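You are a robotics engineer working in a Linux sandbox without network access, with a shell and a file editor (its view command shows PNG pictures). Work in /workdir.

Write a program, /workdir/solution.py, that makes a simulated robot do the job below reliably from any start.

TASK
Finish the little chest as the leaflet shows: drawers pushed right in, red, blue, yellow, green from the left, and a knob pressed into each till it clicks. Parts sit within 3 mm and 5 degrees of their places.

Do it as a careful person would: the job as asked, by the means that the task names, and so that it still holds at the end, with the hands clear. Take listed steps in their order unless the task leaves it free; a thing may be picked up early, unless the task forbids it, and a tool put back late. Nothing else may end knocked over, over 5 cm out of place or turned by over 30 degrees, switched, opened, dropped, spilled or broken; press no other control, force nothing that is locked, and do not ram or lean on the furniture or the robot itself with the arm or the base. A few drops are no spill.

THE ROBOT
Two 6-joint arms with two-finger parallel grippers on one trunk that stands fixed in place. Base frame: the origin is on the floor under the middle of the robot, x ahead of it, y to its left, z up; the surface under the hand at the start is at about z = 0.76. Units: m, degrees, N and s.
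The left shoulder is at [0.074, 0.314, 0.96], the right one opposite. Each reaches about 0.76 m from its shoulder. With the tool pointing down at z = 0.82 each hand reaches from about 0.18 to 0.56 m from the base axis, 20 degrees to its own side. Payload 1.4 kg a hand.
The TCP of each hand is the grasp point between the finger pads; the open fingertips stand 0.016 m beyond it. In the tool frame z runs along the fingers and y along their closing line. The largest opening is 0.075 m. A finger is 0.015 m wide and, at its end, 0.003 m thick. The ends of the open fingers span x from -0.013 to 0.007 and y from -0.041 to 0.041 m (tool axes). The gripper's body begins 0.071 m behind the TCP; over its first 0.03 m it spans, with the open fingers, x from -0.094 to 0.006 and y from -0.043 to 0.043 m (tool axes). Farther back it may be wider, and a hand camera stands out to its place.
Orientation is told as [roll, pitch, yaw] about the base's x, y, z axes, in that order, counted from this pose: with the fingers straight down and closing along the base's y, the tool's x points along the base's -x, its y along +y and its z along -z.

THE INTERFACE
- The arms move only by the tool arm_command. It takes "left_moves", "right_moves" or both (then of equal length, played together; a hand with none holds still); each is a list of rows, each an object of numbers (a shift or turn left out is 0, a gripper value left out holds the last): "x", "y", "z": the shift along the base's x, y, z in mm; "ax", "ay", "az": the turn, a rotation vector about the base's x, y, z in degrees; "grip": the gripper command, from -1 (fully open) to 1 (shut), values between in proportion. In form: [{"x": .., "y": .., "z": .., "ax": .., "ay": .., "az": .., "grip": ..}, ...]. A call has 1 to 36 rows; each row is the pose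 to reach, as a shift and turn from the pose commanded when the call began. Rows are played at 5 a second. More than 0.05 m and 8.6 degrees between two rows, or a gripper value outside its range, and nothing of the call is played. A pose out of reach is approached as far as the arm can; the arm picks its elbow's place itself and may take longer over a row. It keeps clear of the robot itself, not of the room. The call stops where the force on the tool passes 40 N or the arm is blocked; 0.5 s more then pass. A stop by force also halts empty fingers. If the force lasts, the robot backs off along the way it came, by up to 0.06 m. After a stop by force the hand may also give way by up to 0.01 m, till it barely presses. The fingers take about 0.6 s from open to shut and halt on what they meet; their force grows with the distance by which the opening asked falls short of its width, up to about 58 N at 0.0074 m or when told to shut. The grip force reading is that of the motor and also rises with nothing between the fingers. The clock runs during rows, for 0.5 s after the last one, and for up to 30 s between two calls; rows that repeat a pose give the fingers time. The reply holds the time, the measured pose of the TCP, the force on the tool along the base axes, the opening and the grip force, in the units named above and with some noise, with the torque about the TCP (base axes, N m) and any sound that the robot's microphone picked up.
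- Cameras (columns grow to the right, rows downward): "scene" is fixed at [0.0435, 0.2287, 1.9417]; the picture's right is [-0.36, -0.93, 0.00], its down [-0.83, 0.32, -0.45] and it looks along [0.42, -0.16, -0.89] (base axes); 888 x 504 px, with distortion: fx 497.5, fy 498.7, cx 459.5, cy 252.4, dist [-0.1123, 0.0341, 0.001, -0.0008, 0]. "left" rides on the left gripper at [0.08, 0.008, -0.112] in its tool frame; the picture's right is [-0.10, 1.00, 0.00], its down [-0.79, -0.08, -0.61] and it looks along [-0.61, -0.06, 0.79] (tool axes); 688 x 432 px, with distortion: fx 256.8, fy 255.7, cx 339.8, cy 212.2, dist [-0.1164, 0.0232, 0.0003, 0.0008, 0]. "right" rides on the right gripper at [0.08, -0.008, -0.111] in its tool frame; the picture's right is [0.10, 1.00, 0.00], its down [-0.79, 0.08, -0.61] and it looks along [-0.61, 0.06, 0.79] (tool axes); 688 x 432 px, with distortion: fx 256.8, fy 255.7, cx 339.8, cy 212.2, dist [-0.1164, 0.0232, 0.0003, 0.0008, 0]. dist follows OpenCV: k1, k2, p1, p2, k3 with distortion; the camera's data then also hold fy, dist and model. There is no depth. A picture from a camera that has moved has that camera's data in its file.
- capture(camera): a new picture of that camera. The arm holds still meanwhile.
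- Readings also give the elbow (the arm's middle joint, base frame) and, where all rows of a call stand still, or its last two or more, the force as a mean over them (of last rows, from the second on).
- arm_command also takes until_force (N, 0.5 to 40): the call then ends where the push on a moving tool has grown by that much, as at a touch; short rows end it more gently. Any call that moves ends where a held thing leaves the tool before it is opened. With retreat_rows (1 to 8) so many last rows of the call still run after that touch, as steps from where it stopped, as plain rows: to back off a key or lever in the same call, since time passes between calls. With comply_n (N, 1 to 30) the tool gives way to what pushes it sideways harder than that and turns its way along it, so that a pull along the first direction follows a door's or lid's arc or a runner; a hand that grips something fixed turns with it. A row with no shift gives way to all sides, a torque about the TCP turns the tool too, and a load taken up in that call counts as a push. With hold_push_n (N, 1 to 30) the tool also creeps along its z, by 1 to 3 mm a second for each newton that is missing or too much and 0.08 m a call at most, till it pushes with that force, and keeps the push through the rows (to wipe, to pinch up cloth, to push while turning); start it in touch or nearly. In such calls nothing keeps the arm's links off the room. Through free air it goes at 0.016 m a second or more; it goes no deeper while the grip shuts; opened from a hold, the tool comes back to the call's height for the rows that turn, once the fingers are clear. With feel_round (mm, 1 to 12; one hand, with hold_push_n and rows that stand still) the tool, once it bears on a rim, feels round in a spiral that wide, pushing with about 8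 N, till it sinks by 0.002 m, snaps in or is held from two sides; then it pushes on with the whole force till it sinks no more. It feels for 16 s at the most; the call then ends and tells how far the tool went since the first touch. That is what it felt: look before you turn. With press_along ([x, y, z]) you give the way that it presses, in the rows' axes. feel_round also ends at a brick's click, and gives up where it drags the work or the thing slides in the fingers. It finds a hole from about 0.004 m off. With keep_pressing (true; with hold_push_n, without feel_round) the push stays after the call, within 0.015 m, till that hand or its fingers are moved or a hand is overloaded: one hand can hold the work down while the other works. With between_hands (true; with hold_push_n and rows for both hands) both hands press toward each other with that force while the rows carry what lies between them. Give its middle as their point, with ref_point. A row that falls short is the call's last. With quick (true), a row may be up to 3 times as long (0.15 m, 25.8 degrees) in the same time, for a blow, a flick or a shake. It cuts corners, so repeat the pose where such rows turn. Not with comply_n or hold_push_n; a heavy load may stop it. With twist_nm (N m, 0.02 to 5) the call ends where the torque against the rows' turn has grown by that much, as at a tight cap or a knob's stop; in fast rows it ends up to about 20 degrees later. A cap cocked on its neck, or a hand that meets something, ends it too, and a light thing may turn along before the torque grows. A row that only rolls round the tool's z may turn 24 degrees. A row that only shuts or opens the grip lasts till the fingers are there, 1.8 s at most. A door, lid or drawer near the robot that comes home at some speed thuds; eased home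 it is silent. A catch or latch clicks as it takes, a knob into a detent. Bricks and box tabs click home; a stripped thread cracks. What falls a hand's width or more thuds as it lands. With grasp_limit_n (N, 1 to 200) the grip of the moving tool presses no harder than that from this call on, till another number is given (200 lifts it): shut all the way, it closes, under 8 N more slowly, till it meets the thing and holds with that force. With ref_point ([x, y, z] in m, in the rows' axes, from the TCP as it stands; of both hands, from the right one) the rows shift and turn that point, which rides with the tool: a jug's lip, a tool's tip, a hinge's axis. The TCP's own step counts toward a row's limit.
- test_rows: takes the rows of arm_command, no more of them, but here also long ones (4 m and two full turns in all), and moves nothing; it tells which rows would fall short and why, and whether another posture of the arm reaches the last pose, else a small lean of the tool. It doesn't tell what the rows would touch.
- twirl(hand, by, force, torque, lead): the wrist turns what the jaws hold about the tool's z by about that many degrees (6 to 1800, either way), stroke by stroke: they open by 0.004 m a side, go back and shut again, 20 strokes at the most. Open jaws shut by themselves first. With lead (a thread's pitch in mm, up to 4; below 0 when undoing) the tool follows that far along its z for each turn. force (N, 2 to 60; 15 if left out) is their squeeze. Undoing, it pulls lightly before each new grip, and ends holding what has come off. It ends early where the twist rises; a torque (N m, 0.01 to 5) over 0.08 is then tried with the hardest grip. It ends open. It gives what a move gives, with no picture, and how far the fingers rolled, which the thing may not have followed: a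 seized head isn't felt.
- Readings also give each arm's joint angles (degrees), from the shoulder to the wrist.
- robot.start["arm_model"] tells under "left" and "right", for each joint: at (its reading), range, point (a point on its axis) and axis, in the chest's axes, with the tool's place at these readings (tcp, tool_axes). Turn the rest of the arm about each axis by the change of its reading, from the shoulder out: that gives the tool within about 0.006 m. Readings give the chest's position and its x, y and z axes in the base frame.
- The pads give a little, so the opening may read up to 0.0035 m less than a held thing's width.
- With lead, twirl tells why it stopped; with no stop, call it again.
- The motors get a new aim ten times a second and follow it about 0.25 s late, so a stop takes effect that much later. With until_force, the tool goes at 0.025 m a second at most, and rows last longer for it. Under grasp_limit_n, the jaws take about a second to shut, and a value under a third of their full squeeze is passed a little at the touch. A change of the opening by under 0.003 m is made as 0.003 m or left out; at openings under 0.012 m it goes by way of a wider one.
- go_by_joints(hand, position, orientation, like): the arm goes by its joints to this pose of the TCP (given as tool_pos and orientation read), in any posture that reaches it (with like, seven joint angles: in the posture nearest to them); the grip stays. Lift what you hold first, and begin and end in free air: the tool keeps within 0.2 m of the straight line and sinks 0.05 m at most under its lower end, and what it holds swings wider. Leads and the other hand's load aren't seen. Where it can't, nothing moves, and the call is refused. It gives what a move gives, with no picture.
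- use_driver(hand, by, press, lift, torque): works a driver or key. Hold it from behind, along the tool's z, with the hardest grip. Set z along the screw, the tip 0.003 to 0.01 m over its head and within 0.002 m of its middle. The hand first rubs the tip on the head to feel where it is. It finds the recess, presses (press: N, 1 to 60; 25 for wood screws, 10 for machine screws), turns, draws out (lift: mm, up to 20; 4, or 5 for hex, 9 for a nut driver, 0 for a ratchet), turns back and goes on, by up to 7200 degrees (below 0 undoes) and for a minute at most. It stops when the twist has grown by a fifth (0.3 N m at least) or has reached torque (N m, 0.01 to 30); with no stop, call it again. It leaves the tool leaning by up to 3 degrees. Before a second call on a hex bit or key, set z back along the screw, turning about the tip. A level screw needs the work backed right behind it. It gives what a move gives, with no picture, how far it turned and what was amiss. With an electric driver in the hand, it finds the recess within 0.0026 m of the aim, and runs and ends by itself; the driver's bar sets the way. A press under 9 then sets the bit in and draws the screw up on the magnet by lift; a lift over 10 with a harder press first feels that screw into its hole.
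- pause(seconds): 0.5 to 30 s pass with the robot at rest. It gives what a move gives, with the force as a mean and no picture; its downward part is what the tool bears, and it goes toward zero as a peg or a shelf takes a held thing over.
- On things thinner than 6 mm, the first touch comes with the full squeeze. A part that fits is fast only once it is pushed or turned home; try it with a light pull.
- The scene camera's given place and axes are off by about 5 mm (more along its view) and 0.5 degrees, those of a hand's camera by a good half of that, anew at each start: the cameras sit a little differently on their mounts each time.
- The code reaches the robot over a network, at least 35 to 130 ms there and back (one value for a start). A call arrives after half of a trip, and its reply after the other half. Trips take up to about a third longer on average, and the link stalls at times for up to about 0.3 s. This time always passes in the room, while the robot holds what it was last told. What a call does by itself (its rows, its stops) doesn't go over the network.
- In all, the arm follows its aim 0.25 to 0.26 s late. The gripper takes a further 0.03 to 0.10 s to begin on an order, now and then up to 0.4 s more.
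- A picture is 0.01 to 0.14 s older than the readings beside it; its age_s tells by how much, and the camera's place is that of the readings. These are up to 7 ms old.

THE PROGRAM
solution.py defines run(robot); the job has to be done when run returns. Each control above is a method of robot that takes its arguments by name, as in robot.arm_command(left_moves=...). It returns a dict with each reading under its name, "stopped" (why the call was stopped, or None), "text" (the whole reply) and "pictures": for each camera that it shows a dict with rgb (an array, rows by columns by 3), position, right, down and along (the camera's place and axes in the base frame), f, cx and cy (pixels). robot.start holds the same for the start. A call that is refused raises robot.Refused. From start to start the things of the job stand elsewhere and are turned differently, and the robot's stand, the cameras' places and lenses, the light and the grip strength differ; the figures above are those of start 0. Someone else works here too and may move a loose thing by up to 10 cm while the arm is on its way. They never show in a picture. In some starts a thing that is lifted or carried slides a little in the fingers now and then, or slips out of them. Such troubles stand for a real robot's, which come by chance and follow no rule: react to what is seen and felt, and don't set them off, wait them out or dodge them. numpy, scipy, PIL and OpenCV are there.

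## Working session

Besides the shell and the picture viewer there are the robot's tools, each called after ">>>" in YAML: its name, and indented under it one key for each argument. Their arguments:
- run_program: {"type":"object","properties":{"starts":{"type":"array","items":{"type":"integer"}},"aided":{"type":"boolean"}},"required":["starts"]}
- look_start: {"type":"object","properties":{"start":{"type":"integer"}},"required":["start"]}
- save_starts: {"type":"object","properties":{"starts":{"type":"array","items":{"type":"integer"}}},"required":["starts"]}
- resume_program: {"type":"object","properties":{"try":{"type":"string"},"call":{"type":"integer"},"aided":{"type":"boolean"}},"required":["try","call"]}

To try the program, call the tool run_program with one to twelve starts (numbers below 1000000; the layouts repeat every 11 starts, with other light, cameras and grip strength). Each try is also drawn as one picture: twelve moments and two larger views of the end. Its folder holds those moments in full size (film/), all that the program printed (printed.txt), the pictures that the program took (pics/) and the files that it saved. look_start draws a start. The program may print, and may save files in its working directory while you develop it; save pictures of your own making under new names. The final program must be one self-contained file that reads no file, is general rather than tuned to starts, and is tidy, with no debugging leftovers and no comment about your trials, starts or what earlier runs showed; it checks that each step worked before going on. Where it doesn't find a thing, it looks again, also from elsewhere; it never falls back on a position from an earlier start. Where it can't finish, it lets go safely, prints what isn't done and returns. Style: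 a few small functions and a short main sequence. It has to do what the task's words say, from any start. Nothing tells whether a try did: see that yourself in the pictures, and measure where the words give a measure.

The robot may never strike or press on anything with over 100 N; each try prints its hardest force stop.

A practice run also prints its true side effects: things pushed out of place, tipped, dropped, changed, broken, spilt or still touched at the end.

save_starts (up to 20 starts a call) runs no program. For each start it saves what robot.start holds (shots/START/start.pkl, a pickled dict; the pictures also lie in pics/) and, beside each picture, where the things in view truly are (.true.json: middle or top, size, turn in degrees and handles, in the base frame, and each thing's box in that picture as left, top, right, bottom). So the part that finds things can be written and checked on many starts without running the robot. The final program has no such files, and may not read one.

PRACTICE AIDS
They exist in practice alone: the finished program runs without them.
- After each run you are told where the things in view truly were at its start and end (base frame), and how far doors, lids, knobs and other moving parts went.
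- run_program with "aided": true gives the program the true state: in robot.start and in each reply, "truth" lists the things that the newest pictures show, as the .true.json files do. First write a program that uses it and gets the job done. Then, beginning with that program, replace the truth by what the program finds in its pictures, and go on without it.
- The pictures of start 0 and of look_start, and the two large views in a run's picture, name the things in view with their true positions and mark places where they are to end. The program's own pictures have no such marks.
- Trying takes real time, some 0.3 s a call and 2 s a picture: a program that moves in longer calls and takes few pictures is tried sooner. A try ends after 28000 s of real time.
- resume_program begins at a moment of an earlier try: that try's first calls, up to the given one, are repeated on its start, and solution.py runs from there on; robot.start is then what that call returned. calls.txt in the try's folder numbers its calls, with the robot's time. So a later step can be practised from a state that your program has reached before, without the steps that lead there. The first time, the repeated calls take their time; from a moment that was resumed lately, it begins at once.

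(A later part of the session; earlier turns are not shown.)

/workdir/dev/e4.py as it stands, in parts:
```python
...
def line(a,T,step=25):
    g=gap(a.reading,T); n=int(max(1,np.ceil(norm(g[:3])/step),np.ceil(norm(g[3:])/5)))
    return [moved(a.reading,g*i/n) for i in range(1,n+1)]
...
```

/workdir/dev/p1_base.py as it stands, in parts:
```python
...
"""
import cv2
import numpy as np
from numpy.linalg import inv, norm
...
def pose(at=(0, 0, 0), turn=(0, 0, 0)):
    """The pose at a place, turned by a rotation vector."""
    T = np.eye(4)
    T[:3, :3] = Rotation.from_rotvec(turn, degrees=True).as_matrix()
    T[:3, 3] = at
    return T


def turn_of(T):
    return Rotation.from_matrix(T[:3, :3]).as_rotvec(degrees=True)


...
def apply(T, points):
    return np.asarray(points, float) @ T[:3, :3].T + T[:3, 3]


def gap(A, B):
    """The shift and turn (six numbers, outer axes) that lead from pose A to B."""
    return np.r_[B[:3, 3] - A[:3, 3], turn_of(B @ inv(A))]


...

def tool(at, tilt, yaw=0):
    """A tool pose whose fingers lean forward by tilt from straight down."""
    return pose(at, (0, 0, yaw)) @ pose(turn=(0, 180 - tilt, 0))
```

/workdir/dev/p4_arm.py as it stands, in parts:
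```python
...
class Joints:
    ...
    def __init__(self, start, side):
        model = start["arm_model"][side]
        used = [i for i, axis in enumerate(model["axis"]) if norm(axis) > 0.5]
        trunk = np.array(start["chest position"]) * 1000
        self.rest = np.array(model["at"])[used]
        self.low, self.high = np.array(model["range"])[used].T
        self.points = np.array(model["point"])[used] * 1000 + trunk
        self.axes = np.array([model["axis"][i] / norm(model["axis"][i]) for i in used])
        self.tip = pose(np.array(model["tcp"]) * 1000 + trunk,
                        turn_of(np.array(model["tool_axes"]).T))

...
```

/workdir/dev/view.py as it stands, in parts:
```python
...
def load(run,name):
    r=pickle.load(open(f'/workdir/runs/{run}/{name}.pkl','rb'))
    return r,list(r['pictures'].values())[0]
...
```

View /workdir/v/a.png

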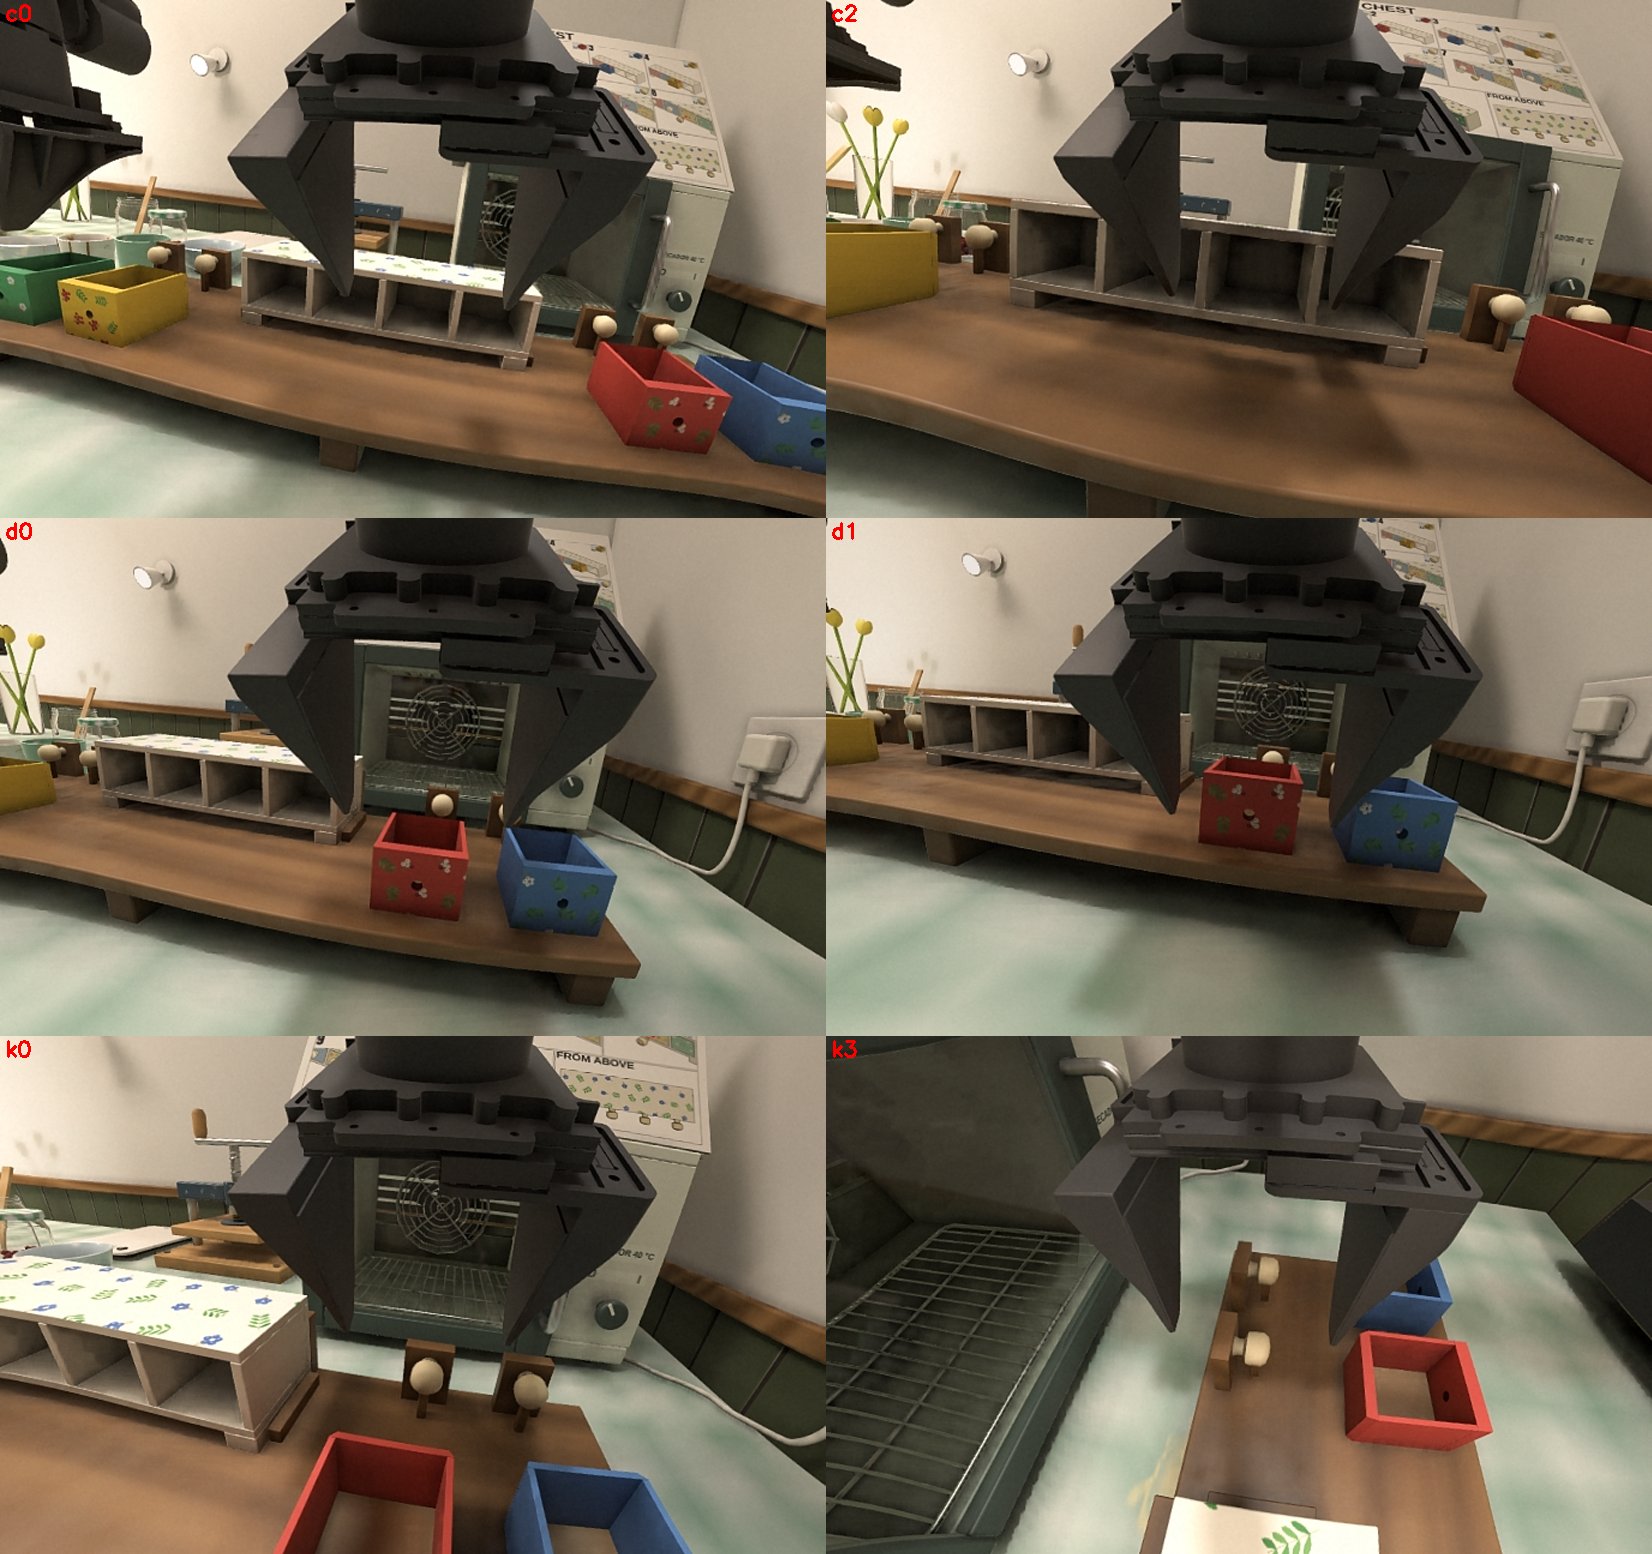

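```bash
cd /workdir/dev; head -c 1800 ../runs/003_start7/printed.txt; echo; ls ../runs/003_start7 | head -30; head -5 ../runs/006_start9/calls.txt | cut -c1-200; tail -2 ../runs/006_start9/calls.txt | cut -c1-200
cat > p2_shapes.py <<'EOF'


# -------------------------------------------------------------------- shapes

COLOURS = ("red", "blue", "yellow", "green")
BAY_Y = dict(zip(COLOURS, (91.8, 30.6, -30.6, -91.8)))
BAY_Z = 39.0                  # height of a drawer's knob hole when it is in its bay
BOARD_HEIGHT = 800.0          # of the board's top, in the base frame
KNOB_LENGTH = 23.0            # from the middle of a knob's head to the tip of its peg


class Shape:
    """A thing's edges, cut into short pieces, and the boxes that it fills."""

    def __init__(self, lines, boxes=(), piece=8):
        cuts = [(a, b, max(1, round(norm(b - a) / piece))) for a, b in np.array(lines, float)]
        self.points = np.array([a + (b - a) * (i + 0.5) / n for a, b, n in cuts for i in range(n)])
        self.halves = np.array([(b - a) * 0.4 / n for a, b, n in cuts for _ in range(n)])
        self.boxes = np.array(boxes, float).reshape(-1, 3, 2) + (0.3, -0.3)

    def seen_from(self, eye):
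        """The middles and half lengths of the pieces that no box hides."""
        rays = (self.points - eye)[:, None, :, None] + 1e-9
        crossings = (self.boxes - eye[:, None]) / rays
        enters, leaves = crossings.min(3).max(2), crossings.max(3).min(2)
        free = ~((enters < leaves) & (enters < 1) & (leaves > 0)).any(1)
        return self.points[free], self.halves[free]


class Turned:
    """A convex thing turned about its x axis; its only edge is its outline."""

    def __init__(self, profile):
        angles = np.radians(np.arange(0, 360, 5))
        self.points = np.array([(x, r * np.cos(a), r * np.sin(a)) for x, r in profile for a in angles])

    def seen_from(self, eye):
        along = -eye / norm(eye)
        across = np.linalg.svd(along[None])[2][1:]
        angles = np.radians(np.arange(0, 360, 10))
        outward = np.c_[np.cos(angles), np.sin(angles)] @ across
        rays = self.points - eye
        farthest = (outward @ (rays / (rays @ along)[:, None]).T).argmax(1)
        return self.points[farthest], 0.6 * np.cross(outward, along)


def loop(*corners):
    return list(zip(corners, corners[1:] + corners[:1]))


def frame(x, ys, zs):
    """The edges of an upright rectangle that faces the robot."""
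    return loop((x, ys[0], zs[0]), (x, ys[1], zs[0]), (x, ys[1], zs[1]), (x, ys[0], zs[1]))


def lid(xs, ys, z):
    """The edges of a level rectangle."""
    return loop((xs[0], ys[0], z), (xs[1], ys[0], z), (xs[1], ys[1], z), (xs[0], ys[1], z))


def corners(*spans):
    return np.array(list(product(*spans)), float)


def jig_shape():
    """The chest on its work board, with the plates that hold the knobs."""
    deep, wide, high = (0, 72.6), (-125.4, 125.4), (12, 67.2)
    lines = lid(deep, wide, high[1]) + frame(0, wide, high)[:2] + frame(0, wide, high)[3:]
    lines += lid((-93.8, 86), (-329.5, 329.5), -0.3)
    boxes = [(deep, wide, high)]
    for y in BAY_Y.values():
        lines += frame(0, (y - 27.6, y + 27.6), (18, 61.2))
    for side in (1, -1):
        foot = frame(0, (side * 106.9, side * 125.4), (0, 12))
        lines += foot[:2] + foot[3:]
        for y in (side * 210, side * 275):
            plate = (y - 15.7, y + 15.7)
            lines += frame(65.8, plate, (0, 46))[1:]
            boxes += [((65.8, 73.8), plate, (0, 46)), ((44, 60), (y - 11, y + 11), (20, 43))]
    return Shape(lines, boxes)


def drawer_shape():
    """A drawer; its origin is the mouth of the knob hole."""
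    lines = frame(0, (-27, 27), (-21, 21)) + lid((8, 62), (-23.9, 23.9), 21)
    lines += [((0, y, z), (62, y, z)) for y in (-27, 27) for z in (-21, 21)]
    lines += loop(*[(0, 3.4 * np.cos(a), 3.4 * np.sin(a)) for a in np.arange(8) * np.pi / 4])
    boxes = [((0, 8), (-27, 27), (-21, 21)), ((0, 62), (-27, 27), (-21, -18)),
             ((0, 62), (23.9, 27), (-21, 21)), ((0, 62), (-27, -23.9), (-21, 21))]
    return Shape(lines, boxes, 6)


def fingers_shape():
    """The outline of the open fingers, in the tool's frame."""
    lines = np.array([((7, 41, 13), (7, 45.25, -11)), ((7, 47, -15), (7, 58.3, -42)),
                      ((4, 37.7, 16), (-8, 38.2, 16)), ((-13, 38.7, 13), (-50, 42.3, -17)),
                      ((7, 38.6, 16.2), (7, 39.9, 16.2))])
    return Shape(np.r_[lines, lines * (1, -1, 1)], piece=5)


def gripper_solids(opening):
    """Convex solids that enclose the gripper, in the tool's frame."""
    finger = np.array([(7, 0, 16), (-13, 0, 16), (7, 4, 16), (-13, 4, 16), (7, 0, -56),
                       (7, 28, -56), (-70, 0, -40), (-70, 28, -56)]) + (0, opening / 2, 0)
    return [finger, finger * (1, -1, 1), corners((7, -90), (-60, 60), (-56, -75)),
            corners((7, -90), (-45, 45), (-70, -130))]


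JIG, DRAWER, FINGERS = jig_shape(), drawer_shape(), fingers_shape()
DRAWER_SOLID = corners((0, 66), (-27, 27), (-21, 21))
KNOB = Turned([(-7.2, 5.5), (-6.4, 7.6), (-5, 9.2), (-3, 10), (4, 10), (6, 9), (7.2, 7)])
EOF
cat > p3_view.py <<'EOF'


# -------------------------------------------------------------------- seeing

def camera_pose(picture):
    """Where the robot says that a picture was taken from, in the base frame."""
    axes = np.column_stack([picture[axis] for axis in ("right", "down", "along")])
    return pose(np.array(picture["position"]) * 1000, turn_of(axes))


class View:
    """A picture taken from the pose eye, in which known shapes can be located."""

    def __init__(self, picture, eye):
        self.eye, self.rgb = eye, np.ascontiguousarray(picture["rgb"])
        self.focal = np.array([picture["f"], picture["fy"]])
        self.centre = np.array([picture["cx"], picture["cy"]])
        self.distortion = np.array(picture["dist"], float)
        self.smooth = cv2.GaussianBlur(np.log(self.rgb.astype(np.float32) + 30), (0, 0), 0.7)
        self.size = np.array(self.rgb.shape[1::-1])
        self.hidden = np.zeros(self.rgb.shape[:2], bool)

    def project(self, points):
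        """The pixels at which points appear."""
        points = apply(inv(self.eye), points)
        x, y = np.moveaxis(points[..., :2] / np.maximum(points[..., 2:], 1), -1, 0)
        k1, k2, p1, p2, k3 = self.distortion
        r2 = np.minimum(x * x + y * y, 9)
        gain = 1 + r2 * (k1 + r2 * (k2 + r2 * k3)) + 2 * (p1 * y + p2 * x)
        return np.stack([x * gain + p2 * r2, y * gain + p1 * r2], -1) * self.focal + self.centre

    def on_level(self, pixels, z):
        """The points at height z that appear at these pixels."""
        flat = (np.array(pixels, float).reshape(-1, 1, 2) - self.centre) / self.focal
        flat = cv2.undistortPointsIter(flat, np.eye(3), self.distortion, None, None, (3, 50, 1e-9))
        rays = np.c_[flat[:, 0], np.ones(len(flat))] @ self.eye[:3, :3].T
        return self.eye[:3, 3] + rays * (z - self.eye[2, 3]) / np.minimum(rays[:, 2:], -1e-3)

    def outline(self, solid, grow=0):
        """The pixels that a convex solid covers."""
        dense = np.concatenate([solid * a + end * (1 - a) for end in solid[:16] for a in (.25, .5, 1)])
        dense = dense[apply(inv(self.eye), dense)[:, 2] > 10]
        mask = np.zeros(self.hidden.shape, np.uint8)
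        if len(dense):
            cv2.fillConvexPoly(mask, cv2.convexHull(self.project(dense).round().astype(np.int32)), 1)
        return cv2.dilate(mask, np.ones((2 * grow + 1,) * 2, np.uint8)) > 0

    def pieces(self, shape, T, hidden):
        """The pieces of a shape's edges that can be seen when it has pose T."""
        points, halves = shape.seen_from((inv(T) @ self.eye)[:3, 3])
        pixels = self.project(apply(T, points)).round().astype(int)
        inside = ((pixels > 5) & (pixels < self.size - 6)).all(1)
        inside &= apply(inv(self.eye) @ T, points)[:, 2] > 20
        inside[inside] = ~hidden[pixels[inside, 1], pixels[inside, 0]]
        return points[inside], halves[inside]

    def nearest_edges(self, points, halves, reach):
        """For each piece, the picture's edge within reach pixels: place, normal and weight."""
        middles = self.project(points)
        along = (self.project(points + halves) - self.project(points - halves)) / 2
        normals = along[:, ::-1] * (-1, 1) / (norm(along, axis=1, keepdims=True) + 1e-9)
        steps = np.arange(-reach - 1, reach + 1.1, 0.5)
        grid = (middles[:, None, None] + along[:, None, None] * np.linspace(-1, 1, 5)[:, None, None]
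                + normals[:, None, None] * steps[:, None]).astype(np.float32)
        strips = cv2.remap(self.smooth, grid.reshape(len(points), -1, 2), None, cv2.INTER_CUBIC,
                           borderMode=cv2.BORDER_REPLICATE).reshape(len(points), 5, -1, 3).mean(1)
        rise = norm(strips[:, 2:] - strips[:, :-2], axis=2)
        left, here, right, steps = rise[:, :-2], rise[:, 1:-1], rise[:, 2:], steps[2:-2]
        merit = ((here >= left) & (here > right)) * np.sqrt(here) * np.exp(-(steps / reach) ** 2 * 1.4)
        best = np.arange(len(points)), merit.argmax(1)
        left, here, right = left[best], here[best], right[best]
        offsets = steps[best[1]] + (left - right) / np.minimum(left - 2 * here + right, -1e-9) / 4
        weights = np.clip((here - 0.025) / 0.08, 0, 1) * (merit[best] > 0)
        return middles + normals * (offsets * (weights > 0))[:, None], normals, weights

    @cached_property
    def edge_maps(self):
        """For four blurs, coarse to fine, how strong the edges of eight directions are."""
        image = cv2.GaussianBlur(self.smooth, (0, 0), 0.8)
        dx, dy = (cv2.Sobel(image, cv2.CV_32F, *order) / 8 for order in ((1, 0), (0, 1)))
        xx, xy, yy = (dx * dx).sum(2), (dx * dy).sum(2), (dy * dy).sum(2)
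        maps = np.sqrt(np.abs([xx * c * c + 2 * xy * c * s + yy * s * s for c, s in
                               [(np.cos(a), np.sin(a)) for a in np.arange(8) * np.pi / 8]]))
        maps = np.maximum(maps - np.roll(maps, 4, 0), 0).astype(np.float32)
        maps /= maps + 0.05
        return [np.stack([cv2.GaussianBlur(m, (0, 0), blur) - 0.7 * cv2.blur(m, (wide, wide))
                          for m in maps]) for blur, wide in ((5, 61), (3, 41), (2, 31), (1.2, 25))]

    def search(self, shape, guess, pivot, spread):
        """A few distinct changes of the guessed pose, about pivot, that put it on edges."""
        random = np.random.default_rng(0)
        points, halves = self.pieces(shape, guess, np.zeros_like(self.hidden))
        if not len(points):
            return []
        chosen = random.permutation(len(points))[:160]
        points, halves = apply(guess, points[chosen]), halves[chosen] @ guess[:3, :3].T
        along = self.project(points + halves) - self.project(points - halves)
        direction = np.round(np.arctan2(along[:, 0], -along[:, 1]) / np.pi * 8).astype(int) % 8
        changes = random.normal(size=(3000, 6)) * spread
        for maps, scatter in zip(self.edge_maps, (0, 0.3, 0.15, 0.08)):
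            if scatter:
                changes = changes[:100].repeat(20, 0) + random.normal(size=(2000, 6)) * spread * scatter
            pixels = self.project(changed(points, pivot, changes)).round().astype(int)
            u, v = np.moveaxis(np.clip(pixels, 0, self.size - 1), -1, 0)
            changes = changes[np.argsort(-(maps[direction, v, u] * ~self.hidden[v, u]).mean(1))]
        distinct = []
        for change in changes[:200]:
            if all(norm((change - other) / spread) > 0.6 for other in distinct):
                distinct.append(change)
        return distinct[:4]

    def fit(self, shape, guess, pivot, spread, change):
        """Draw a shape onto the nearest edges; gives the share that lies on them, and its pose."""
        for reach in (5, 3, 2, 2):
            T = pivot @ pose(change[:3], change[3:]) @ inv(pivot) @ guess
            points, halves = self.pieces(shape, T, self.hidden)
            if len(points) < 8:
                return 0, T
            edges, normals, weights = self.nearest_edges(apply(T, points), halves @ T[:3, :3].T, reach)
            trials = change + np.r_[np.zeros((1, 6)), np.eye(6) * 0.01]
            misses = ((self.project(changed(apply(guess, points), pivot, trials)) - edges) * normals).sum(2)
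            miss, slopes = misses[0], (misses[1:] - misses[0]) / 0.01
            for _ in range(4):
                weighted = slopes * weights / (1 + (miss / (0.3 * reach)) ** 2) ** 2
                step = np.linalg.solve(weighted @ slopes.T + np.diag(spread ** -2),
                                       weighted @ miss + change / spread ** 2)
                change, miss = change - step, miss - step @ slopes
        quality = np.mean(weights * np.exp(-miss ** 2 / 1.3)) - 0.004 * norm(change / spread) ** 2
        return quality, pivot @ pose(change[:3], change[3:]) @ inv(pivot) @ guess

    def locate(self, shape, guess, spread, pivot=None):
        """The best fit of a shape; spread tells how far it may be shifted and turned about pivot."""
        pivot, spread = guess if pivot is None else pivot, np.array(spread, float)
        starts = [np.zeros(6)] + self.search(shape, guess, pivot, spread)
        return max((self.fit(shape, guess, pivot, spread, start) for start in starts), key=itemgetter(0))
EOF
python - <<'EOF'
s=open('p1_base.py').read()
s=s.replace('import cv2\n','from functools import cached_property\nfrom itertools import product\nfrom operator import itemgetter\n\nimport cv2\n')
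s=s.replace('''def tool(at''','''def changed(points, pivot, changes):
    """Points after each of many shifts and turns that are told in the frame pivot."""
    turns = Rotation.from_rotvec(changes[:, 3:], degrees=True).as_matrix()
    return apply(pivot, apply(inv(pivot), points) @ turns.transpose(0, 2, 1) + changes[:, None, :3])


def tool(at''')
open('p1_base.py','w').write(s)
EOF
cat > L.py <<'EOF'
import pickle, time, json, sys, glob, os
for _f in ('p1_base','p2_shapes','p3_view','p4_arm','p5_find','p6_task'):
    if os.path.exists('/workdir/dev/%s.py'%_f): exec(compile(open('/workdir/dev/%s.py'%_f).read(),_f,'exec'))
np.set_printoptions(precision=1,suppress=True,linewidth=160)
def fmt(T): return '[%6.1f %6.1f %6.1f |%5.1f %5.1f %5.1f]'%(*T[:3,3],*turn_of(T))
def draw(v,items=(),S=2,flip=True,mask=True):
    im=cv2.resize(v.rgb[...,::-1],None,fx=S,fy=S,interpolation=cv2.INTER_CUBIC)
    if mask:
        c,_=cv2.findContours(cv2.resize(v.hidden.astype(np.uint8),im.shape[1::-1]),cv2.RETR_LIST,cv2.CHAIN_APPROX_SIMPLE); cv2.drawContours(im,c,-1,(255,0,255))
    for m,T in items:
        P,D=v.pieces(m,T,v.hidden)
        if not len(P): continue
        a=(v.project(apply(T,P-D))+.5)*S-.5; b=(v.project(apply(T,P+D))+.5)*S-.5
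        for x,y in zip(a,b): cv2.line(im,tuple(np.round(x*16).astype(int)),tuple(np.round(y*16).astype(int)),(0,255,255) if m is JIG else (255,255,0),1,cv2.LINE_AA,4)
    return im[::-1,::-1].copy() if flip else im
def sheet(ims,cols,out='/workdir/v/a.png'):
    h=max(i.shape[0] for i in ims); w=max(i.shape[1] for i in ims)
    ims=[cv2.copyMakeBorder(i,0,h-i.shape[0],0,w-i.shape[1],0) for i in ims]
    while len(ims)%cols: ims.append(ims[0]*0)
    cv2.imwrite(out,np.vstack([np.hstack(ims[i:i+cols]) for i in range(0,len(ims),cols)]))
def shot(s): return pickle.load(open(f'/workdir/shots/{s}/start.pkl','rb'))
def truth(s): return json.load(open(f'/workdir/shots/{s}/pics/000_scene.true.json'))['things']
def true_chest(s):
    for t in truth(s):
        if 'drawer' in t['name'] and t['name'].split()[0] in COLOURS:
            dy={'red':-200,'blue':-285,'yellow':200,'green':285}[t['name'].split()[0]]
            return pose((t['centre'][0]*1000+40.9,t['centre'][1]*1000-dy,800))
EOF
cat > t1.py <<'EOF'
exec(open('/workdir/dev/L.py').read())
for s in range(20):
    p=shot(s)['pictures']['scene']; t=time.time()
    v=View(p,camera_pose(p))
    R=[v.locate(JIG,pose((x,y,800)),(25,25,4,.5,.5,5)) for x in (430,510) for y in (-160,-80,0,80,160)]
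    R.sort(key=lambda r:-r[0]); C=true_chest(s)
    second=[q for q,T in R if norm(gap(T,R[0][1])[:3])>15][:1]
    print(s,round(R[0][0],2),gap(C,R[0][1]),np.round(second,2).tolist(),round(time.time()-t,1))
EOF
python t1.py
```

```text
right t 1.0 pos [0.3958, -0.2999, 0.9278] ori [-0.4, 0.8, 0.6] F [-2.1, 0.4, -1.7] w 0.075 0.0 stop None []
clock: 1.0
left_tool_pos: [0.3966, 0.3025, 0.886]
left_orientation: [0.1, 0.1, 0.0]
left_contact_force: [-0.3, 0.0, 0.3]
left_ft_torque: [0.04, 0.05, 0.0]
left_grip_width: 0.075
left_finger_force: 0.1
left_joint angles: [-0.3, 26.7, 0.0, 93.1, 60.3, 90.1, -0.3]
left_elbow: [0.199, 0.301, 1.1962]
right_tool_pos: [0.3958, -0.2999, 0.9278]
right_orientation: [-0.4, 0.8, 0.6]
right_contact_force: [-2.1, 0.4, -1.7]
right_ft_torque: [0.02, -0.04, -0.02]
right_grip_width: 0.075
right_finger_force: 0.0
right_joint angles: [0.3, 25.3, 0.0, 85.6, 69.9, 90.4, -0.3]
right_elbow: [0.1929, -0.2992, 1.199]
right joints allow a turn about the tool's z of: [120.0, -120.0]
chest position: [-0.0, 0.0001, 0.96]
chest axes: [[1.0, 0.0, 0.0], [0.0, 1.0, 0.0], [0.0, 0.0, 1.0]]
goto [ 0.36 -0.3   0.93]
right t 3.0 pos [0.3625, -0.3001, 0.9371] ori [0.1, -40.7, 0.0] F [3.0, 0.3, 1.3] w 0.075 0.0 stop None []
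goto [ 0.36 -0.05  0.9 ]
right t 5.8 pos [0.3585, -0.0525, 0.8992] ori [0.4, -40.7, -0.1] F [-1.8, -2.9, -0.8] w 0.075 0.0 stop None []
taken
goto [ 0.4  -0.05  0.86]
right t 7.0 pos [0.3987, -0.0483, 0.8607] ori [-0.6, -39.6, -0.1] F [-3.5, -2.4, 0.6] w 0.075 0.0 stop None []
goto [ 0.43  -0.05   0.845]
right t 8.1 pos [0.4316, -0.045, 0.8501] ori [1.5, -45.4, -0.6] F [0.0, 0.3, 1.7] w 0.075 0.1 stop None []
goto [ 0.43  -0.11   0.845]
right t 9.3 pos [0.4305, -0.1122, 0.8379] ori [-1.7, -54.0, 1.4] F [2.4, 1.8, -1.5] w 0.075 0.0 stop None []
right t 11.2 pos [0.4309, -0.1129, 0.8376] ori [-1.7, -54.0, 1.2] F [1.8, 1.5, -0.3] w 0.0 40.9 stop None []
right t 13.2 pos [0.431, -0.1134, 0.8376] ori [-1.7, -54.0, 1.2] F [1.5, 0.7, -1.0] w 0.075 0.1 stop None []
goto [ 0.43 -0.11  0.89]
ri
c0.pkl
c1.pkl
c2.pkl
c3.pkl
c4.pkl
calls.txt
d0.pkl
d1.pkl
film
film.png
g0.pkl
g1.pkl
k0.pkl
k1.pkl
k2.pkl
k3.pkl
pics
printed.txt
s1.pkl
solution.py
1 1.5 s arm_command
2 4.5 s arm_command
3 5.3 s arm_command
4 6.1 s arm_command
5 6.8 s arm_command
281 857.9 s arm_command
282 863.5 s arm_command
0 0.88 [-14.8  -2.5  -4.   -0.3   0.3  -0.2] [0.57] 4.7
1 0.74 [ 9.2 -1.7  1.3  0.1  0.  -0.2] [0.47] 4.5
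2 0.87 [  4.3 -11.1  -2.8  -0.5   0.3   0.1] [0.54] 4.4
3 0.53 [ 3.7 -3.8  1.5 -0.  -0.1  0.2] [0.38] 4.6
4 0.66 [ -3.8  -6.3 -12.7  -0.5   0.4  -0.4] [0.45] 4.7
5 0.81 [ 7.8  7.8  1.4 -0.4  0.1  0.3] [0.49] 4.7
6 0.81 [-8.1 -6.1 -5.9 -0.3  0.3 -0.2] [0.59] 3.8
7 0.77 [ 9.   0.5  3.4  0.   0.1 -0.5] [0.61] 3.9
8 0.73 [-9.9 -2.3 -1.5 -0.1  0.6  0. ] [0.56] 3.7
9 0.77 [13.5 -1.4  5.1 -0.1 -0.2  0.1] [0.54] 4.3
10 0.77 [ 0.3  2.8  2.2  0.2  0.2 -0.3] [0.58] 3.9
11 0.83 [-3.7  0.5  1.6 -0.   0.3  0.1] [0.46] 3.9
12 0.73 [ 9.  -2.6  0.8 -0.1 -0.1  0.2] [0.53] 4.1
13 0.77 [11.3 -4.1 -2.2 -0.5 -0.1 -0.2] [0.52] 4.4
14 0.74 [12.9  3.6 -3.6 -0.3  0.   0.4] [0.53] 4.6
15 0.66 [-16.5   1.2  -1.8  -0.    0.3   0.5] [0.44] 3.7
16 0.84 [-6.4  9.7  2.1  0.5  0.2  0.1] [0.55] 4.2
17 0.71 [ 4.7  1.3 -1.9  0.1  0.2  0. ] [0.49] 4.2
18 0.77 [3.7 9.3 5.  0.5 0.1 0.5] [0.52] 4.2
19 0.77 [ 3.6 12.2  0.8  0.5  0.1  0.1] [0.56] 4.5
```

```bash
cd /workdir/dev; cat > t2.py <<'EOF'
exec(open('/workdir/dev/L.py').read())
S={k:[] for k in COLOURS+('board','knob')}; store={}
for s in range(20):
    p=shot(s)['pictures']['scene']
    v=View(p,camera_pose(p)); C=true_chest(s)
    q,T=v.locate(JIG,C,(12,12,6,.5,.5,1)); v.eye=inv(T)@v.eye; store[s]=v.eye
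    hsv=cv2.cvtColor(cv2.GaussianBlur(v.rgb,(0,0),.7).astype(np.float32)/255,cv2.COLOR_RGB2HSV)
    for c,y,h0 in zip(COLOURS,(-200,-285,200,285),(0,215,48,150)):
        m=v.outline(apply(pose((-73.9,y,21)),DRAWER_SOLID)); X=hsv[m]; d=(X[:,0]-h0+180)%360-180
        k=(abs(d)<(14 if c in('red','yellow') else 40))&(X[:,1]>.3)
        if k.mean()>.25: S[c].append(np.r_[np.percentile(d[k],[10,50,90])+h0,np.percentile(X[k,1],[10,50,90])*100,np.percentile(X[k,2],[10,50,90])*100,k.mean()*100])
    m=v.outline(corners((-85,-45),(-120,120),(0,0))); X=hsv[m]; X=X[X[:,1]>.25]
    S['board'].append(np.r_[np.percentile(X,[10,50,90],axis=0).T.ravel()*([1]*3+[100]*6),0])
    X=np.array([hsv[tuple(v.project(np.array([51,y,36.]))[::-1].round().astype(int))] for y in (210,275,-210,-275)])
    S['knob'].append(np.r_[np.percentile(X,[30,50,90],axis=0).T.ravel()*([1]*3+[100]*6),0])
pickle.dump(store,open('scene_eyes.pkl','wb'))
for k,x in S.items(): x=np.array(x); print(k,len(x),'\n min',x.min(0),'\n max',x.max(0))
# hand cameras: hue histogram peaks of saturated pixels
for side in ('left','right'):
  for s in range(0,20,2):
    p=shot(s)['pictures'][side]; hsv=cv2.cvtColor(cv2.GaussianBlur(p['rgb'],(0,0),.7).astype(np.float32)/255,cv2.COLOR_RGB2HSV)
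    X=hsv[(hsv[...,1]>.4)&(hsv[...,2]>.12)]; h=np.histogram((X[:,0]+20)%360,180,(0,360))[0]
    pk=[i for i in range(2,178) if h[i]==h[i-2:i+3].max() and h[i]>500]
    print(side,s,[(i*2-19,int(100*np.median(X[abs((X[:,0]+20)%360-i*2-1)<2,1]))) for i in pk])
EOF
python t2.py
```

```text
red 20 
 min [ 4.1  6.  10.6 44.7 52.9 61.3 17.3 34.1 47.5 26.2] 
 max [ 7.5 10.2 13.2 61.9 70.6 79.1 50.2 64.5 85.9 88.3]
blue 9 
 min [202.2 212.2 216.   32.5  40.   46.2  14.9  22.7  37.5  25. ] 
 max [212.6 216.5 220.   38.2  50.   57.6  29.4  47.5  74.1  55.3]
yellow 20 
 min [34.8 40.  43.9 31.5 47.4 65.4 25.1 34.1 55.3 64.8] 
 max [ 41.9  46.3  51.2  60.3  74.7  85.8  43.5  62.7  91.1 100. ]
green 9 
 min [112.7 123.8 132.   31.9  37.4  45.7  11.6  27.5  45.1  28.5] 
 max [123.6 136.4 142.6  39.   46.8  57.1  24.7  35.7  67.6  75.9]
board 20 
 min [24.  25.7 27.  26.3 30.4 33.6 42.4 47.1 51.8  0. ] 
 max [31.6 32.6 34.  48.  50.  51.5 65.5 69.4 76.1  0. ]
knob 20 
 min [35.2 37.2 38.7  9.1 13.7 17.  18.5 47.8 79.3  0. ] 
 max [ 53.9  86.9 172.5  29.3  29.3  29.6  99.2  99.2  99.9   0. ]
left 0 [(31, 44), (37, 46), (49, 69)]
left 2 [(37, 47), (47, 69), (137, 48)]
left 4 [(31, 46), (45, 74), (139, 49)]
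left 6 [(29, 48), (47, 67), (135, 49)]
left 8 [(29, 49), (39, 60), (45, 67)]
left 10 [(29, 45), (47, 69), (137, 45)]
left 12 [(33, 44), (49, 65), (141, 49)]
left 14 [(31, 49), (47, 69), (127, 44)]
left 16 [(33, 44), (49, 68), (139, 49)]
left 18 [(29, 46), (47, 70), (139, 43)]
right 0 [(7, 74), (35, 47), (213, 47)]
right 2 [(7, 78), (29, 49), (213, 43), (221, 45)]
right 4 [(5, 68), (27, 47), (213, 44)]
right 6 [(7, 66), (31, 43), (211, 51), (213, 50)]
right 8 [(7, 68), (35, 46), (211, 48)]
right 10 [(9, 77), (29, 43), (215, 48)]
right 12 [(5, 64), (31, 42), (211, 54), (217, 63)]
right 14 [(7, 66), (33, 43), (213, 52)]
right 16 [(7, 69), (33, 47)]
right 18 [(7, 66), (29, 44), (215, 47)]
```

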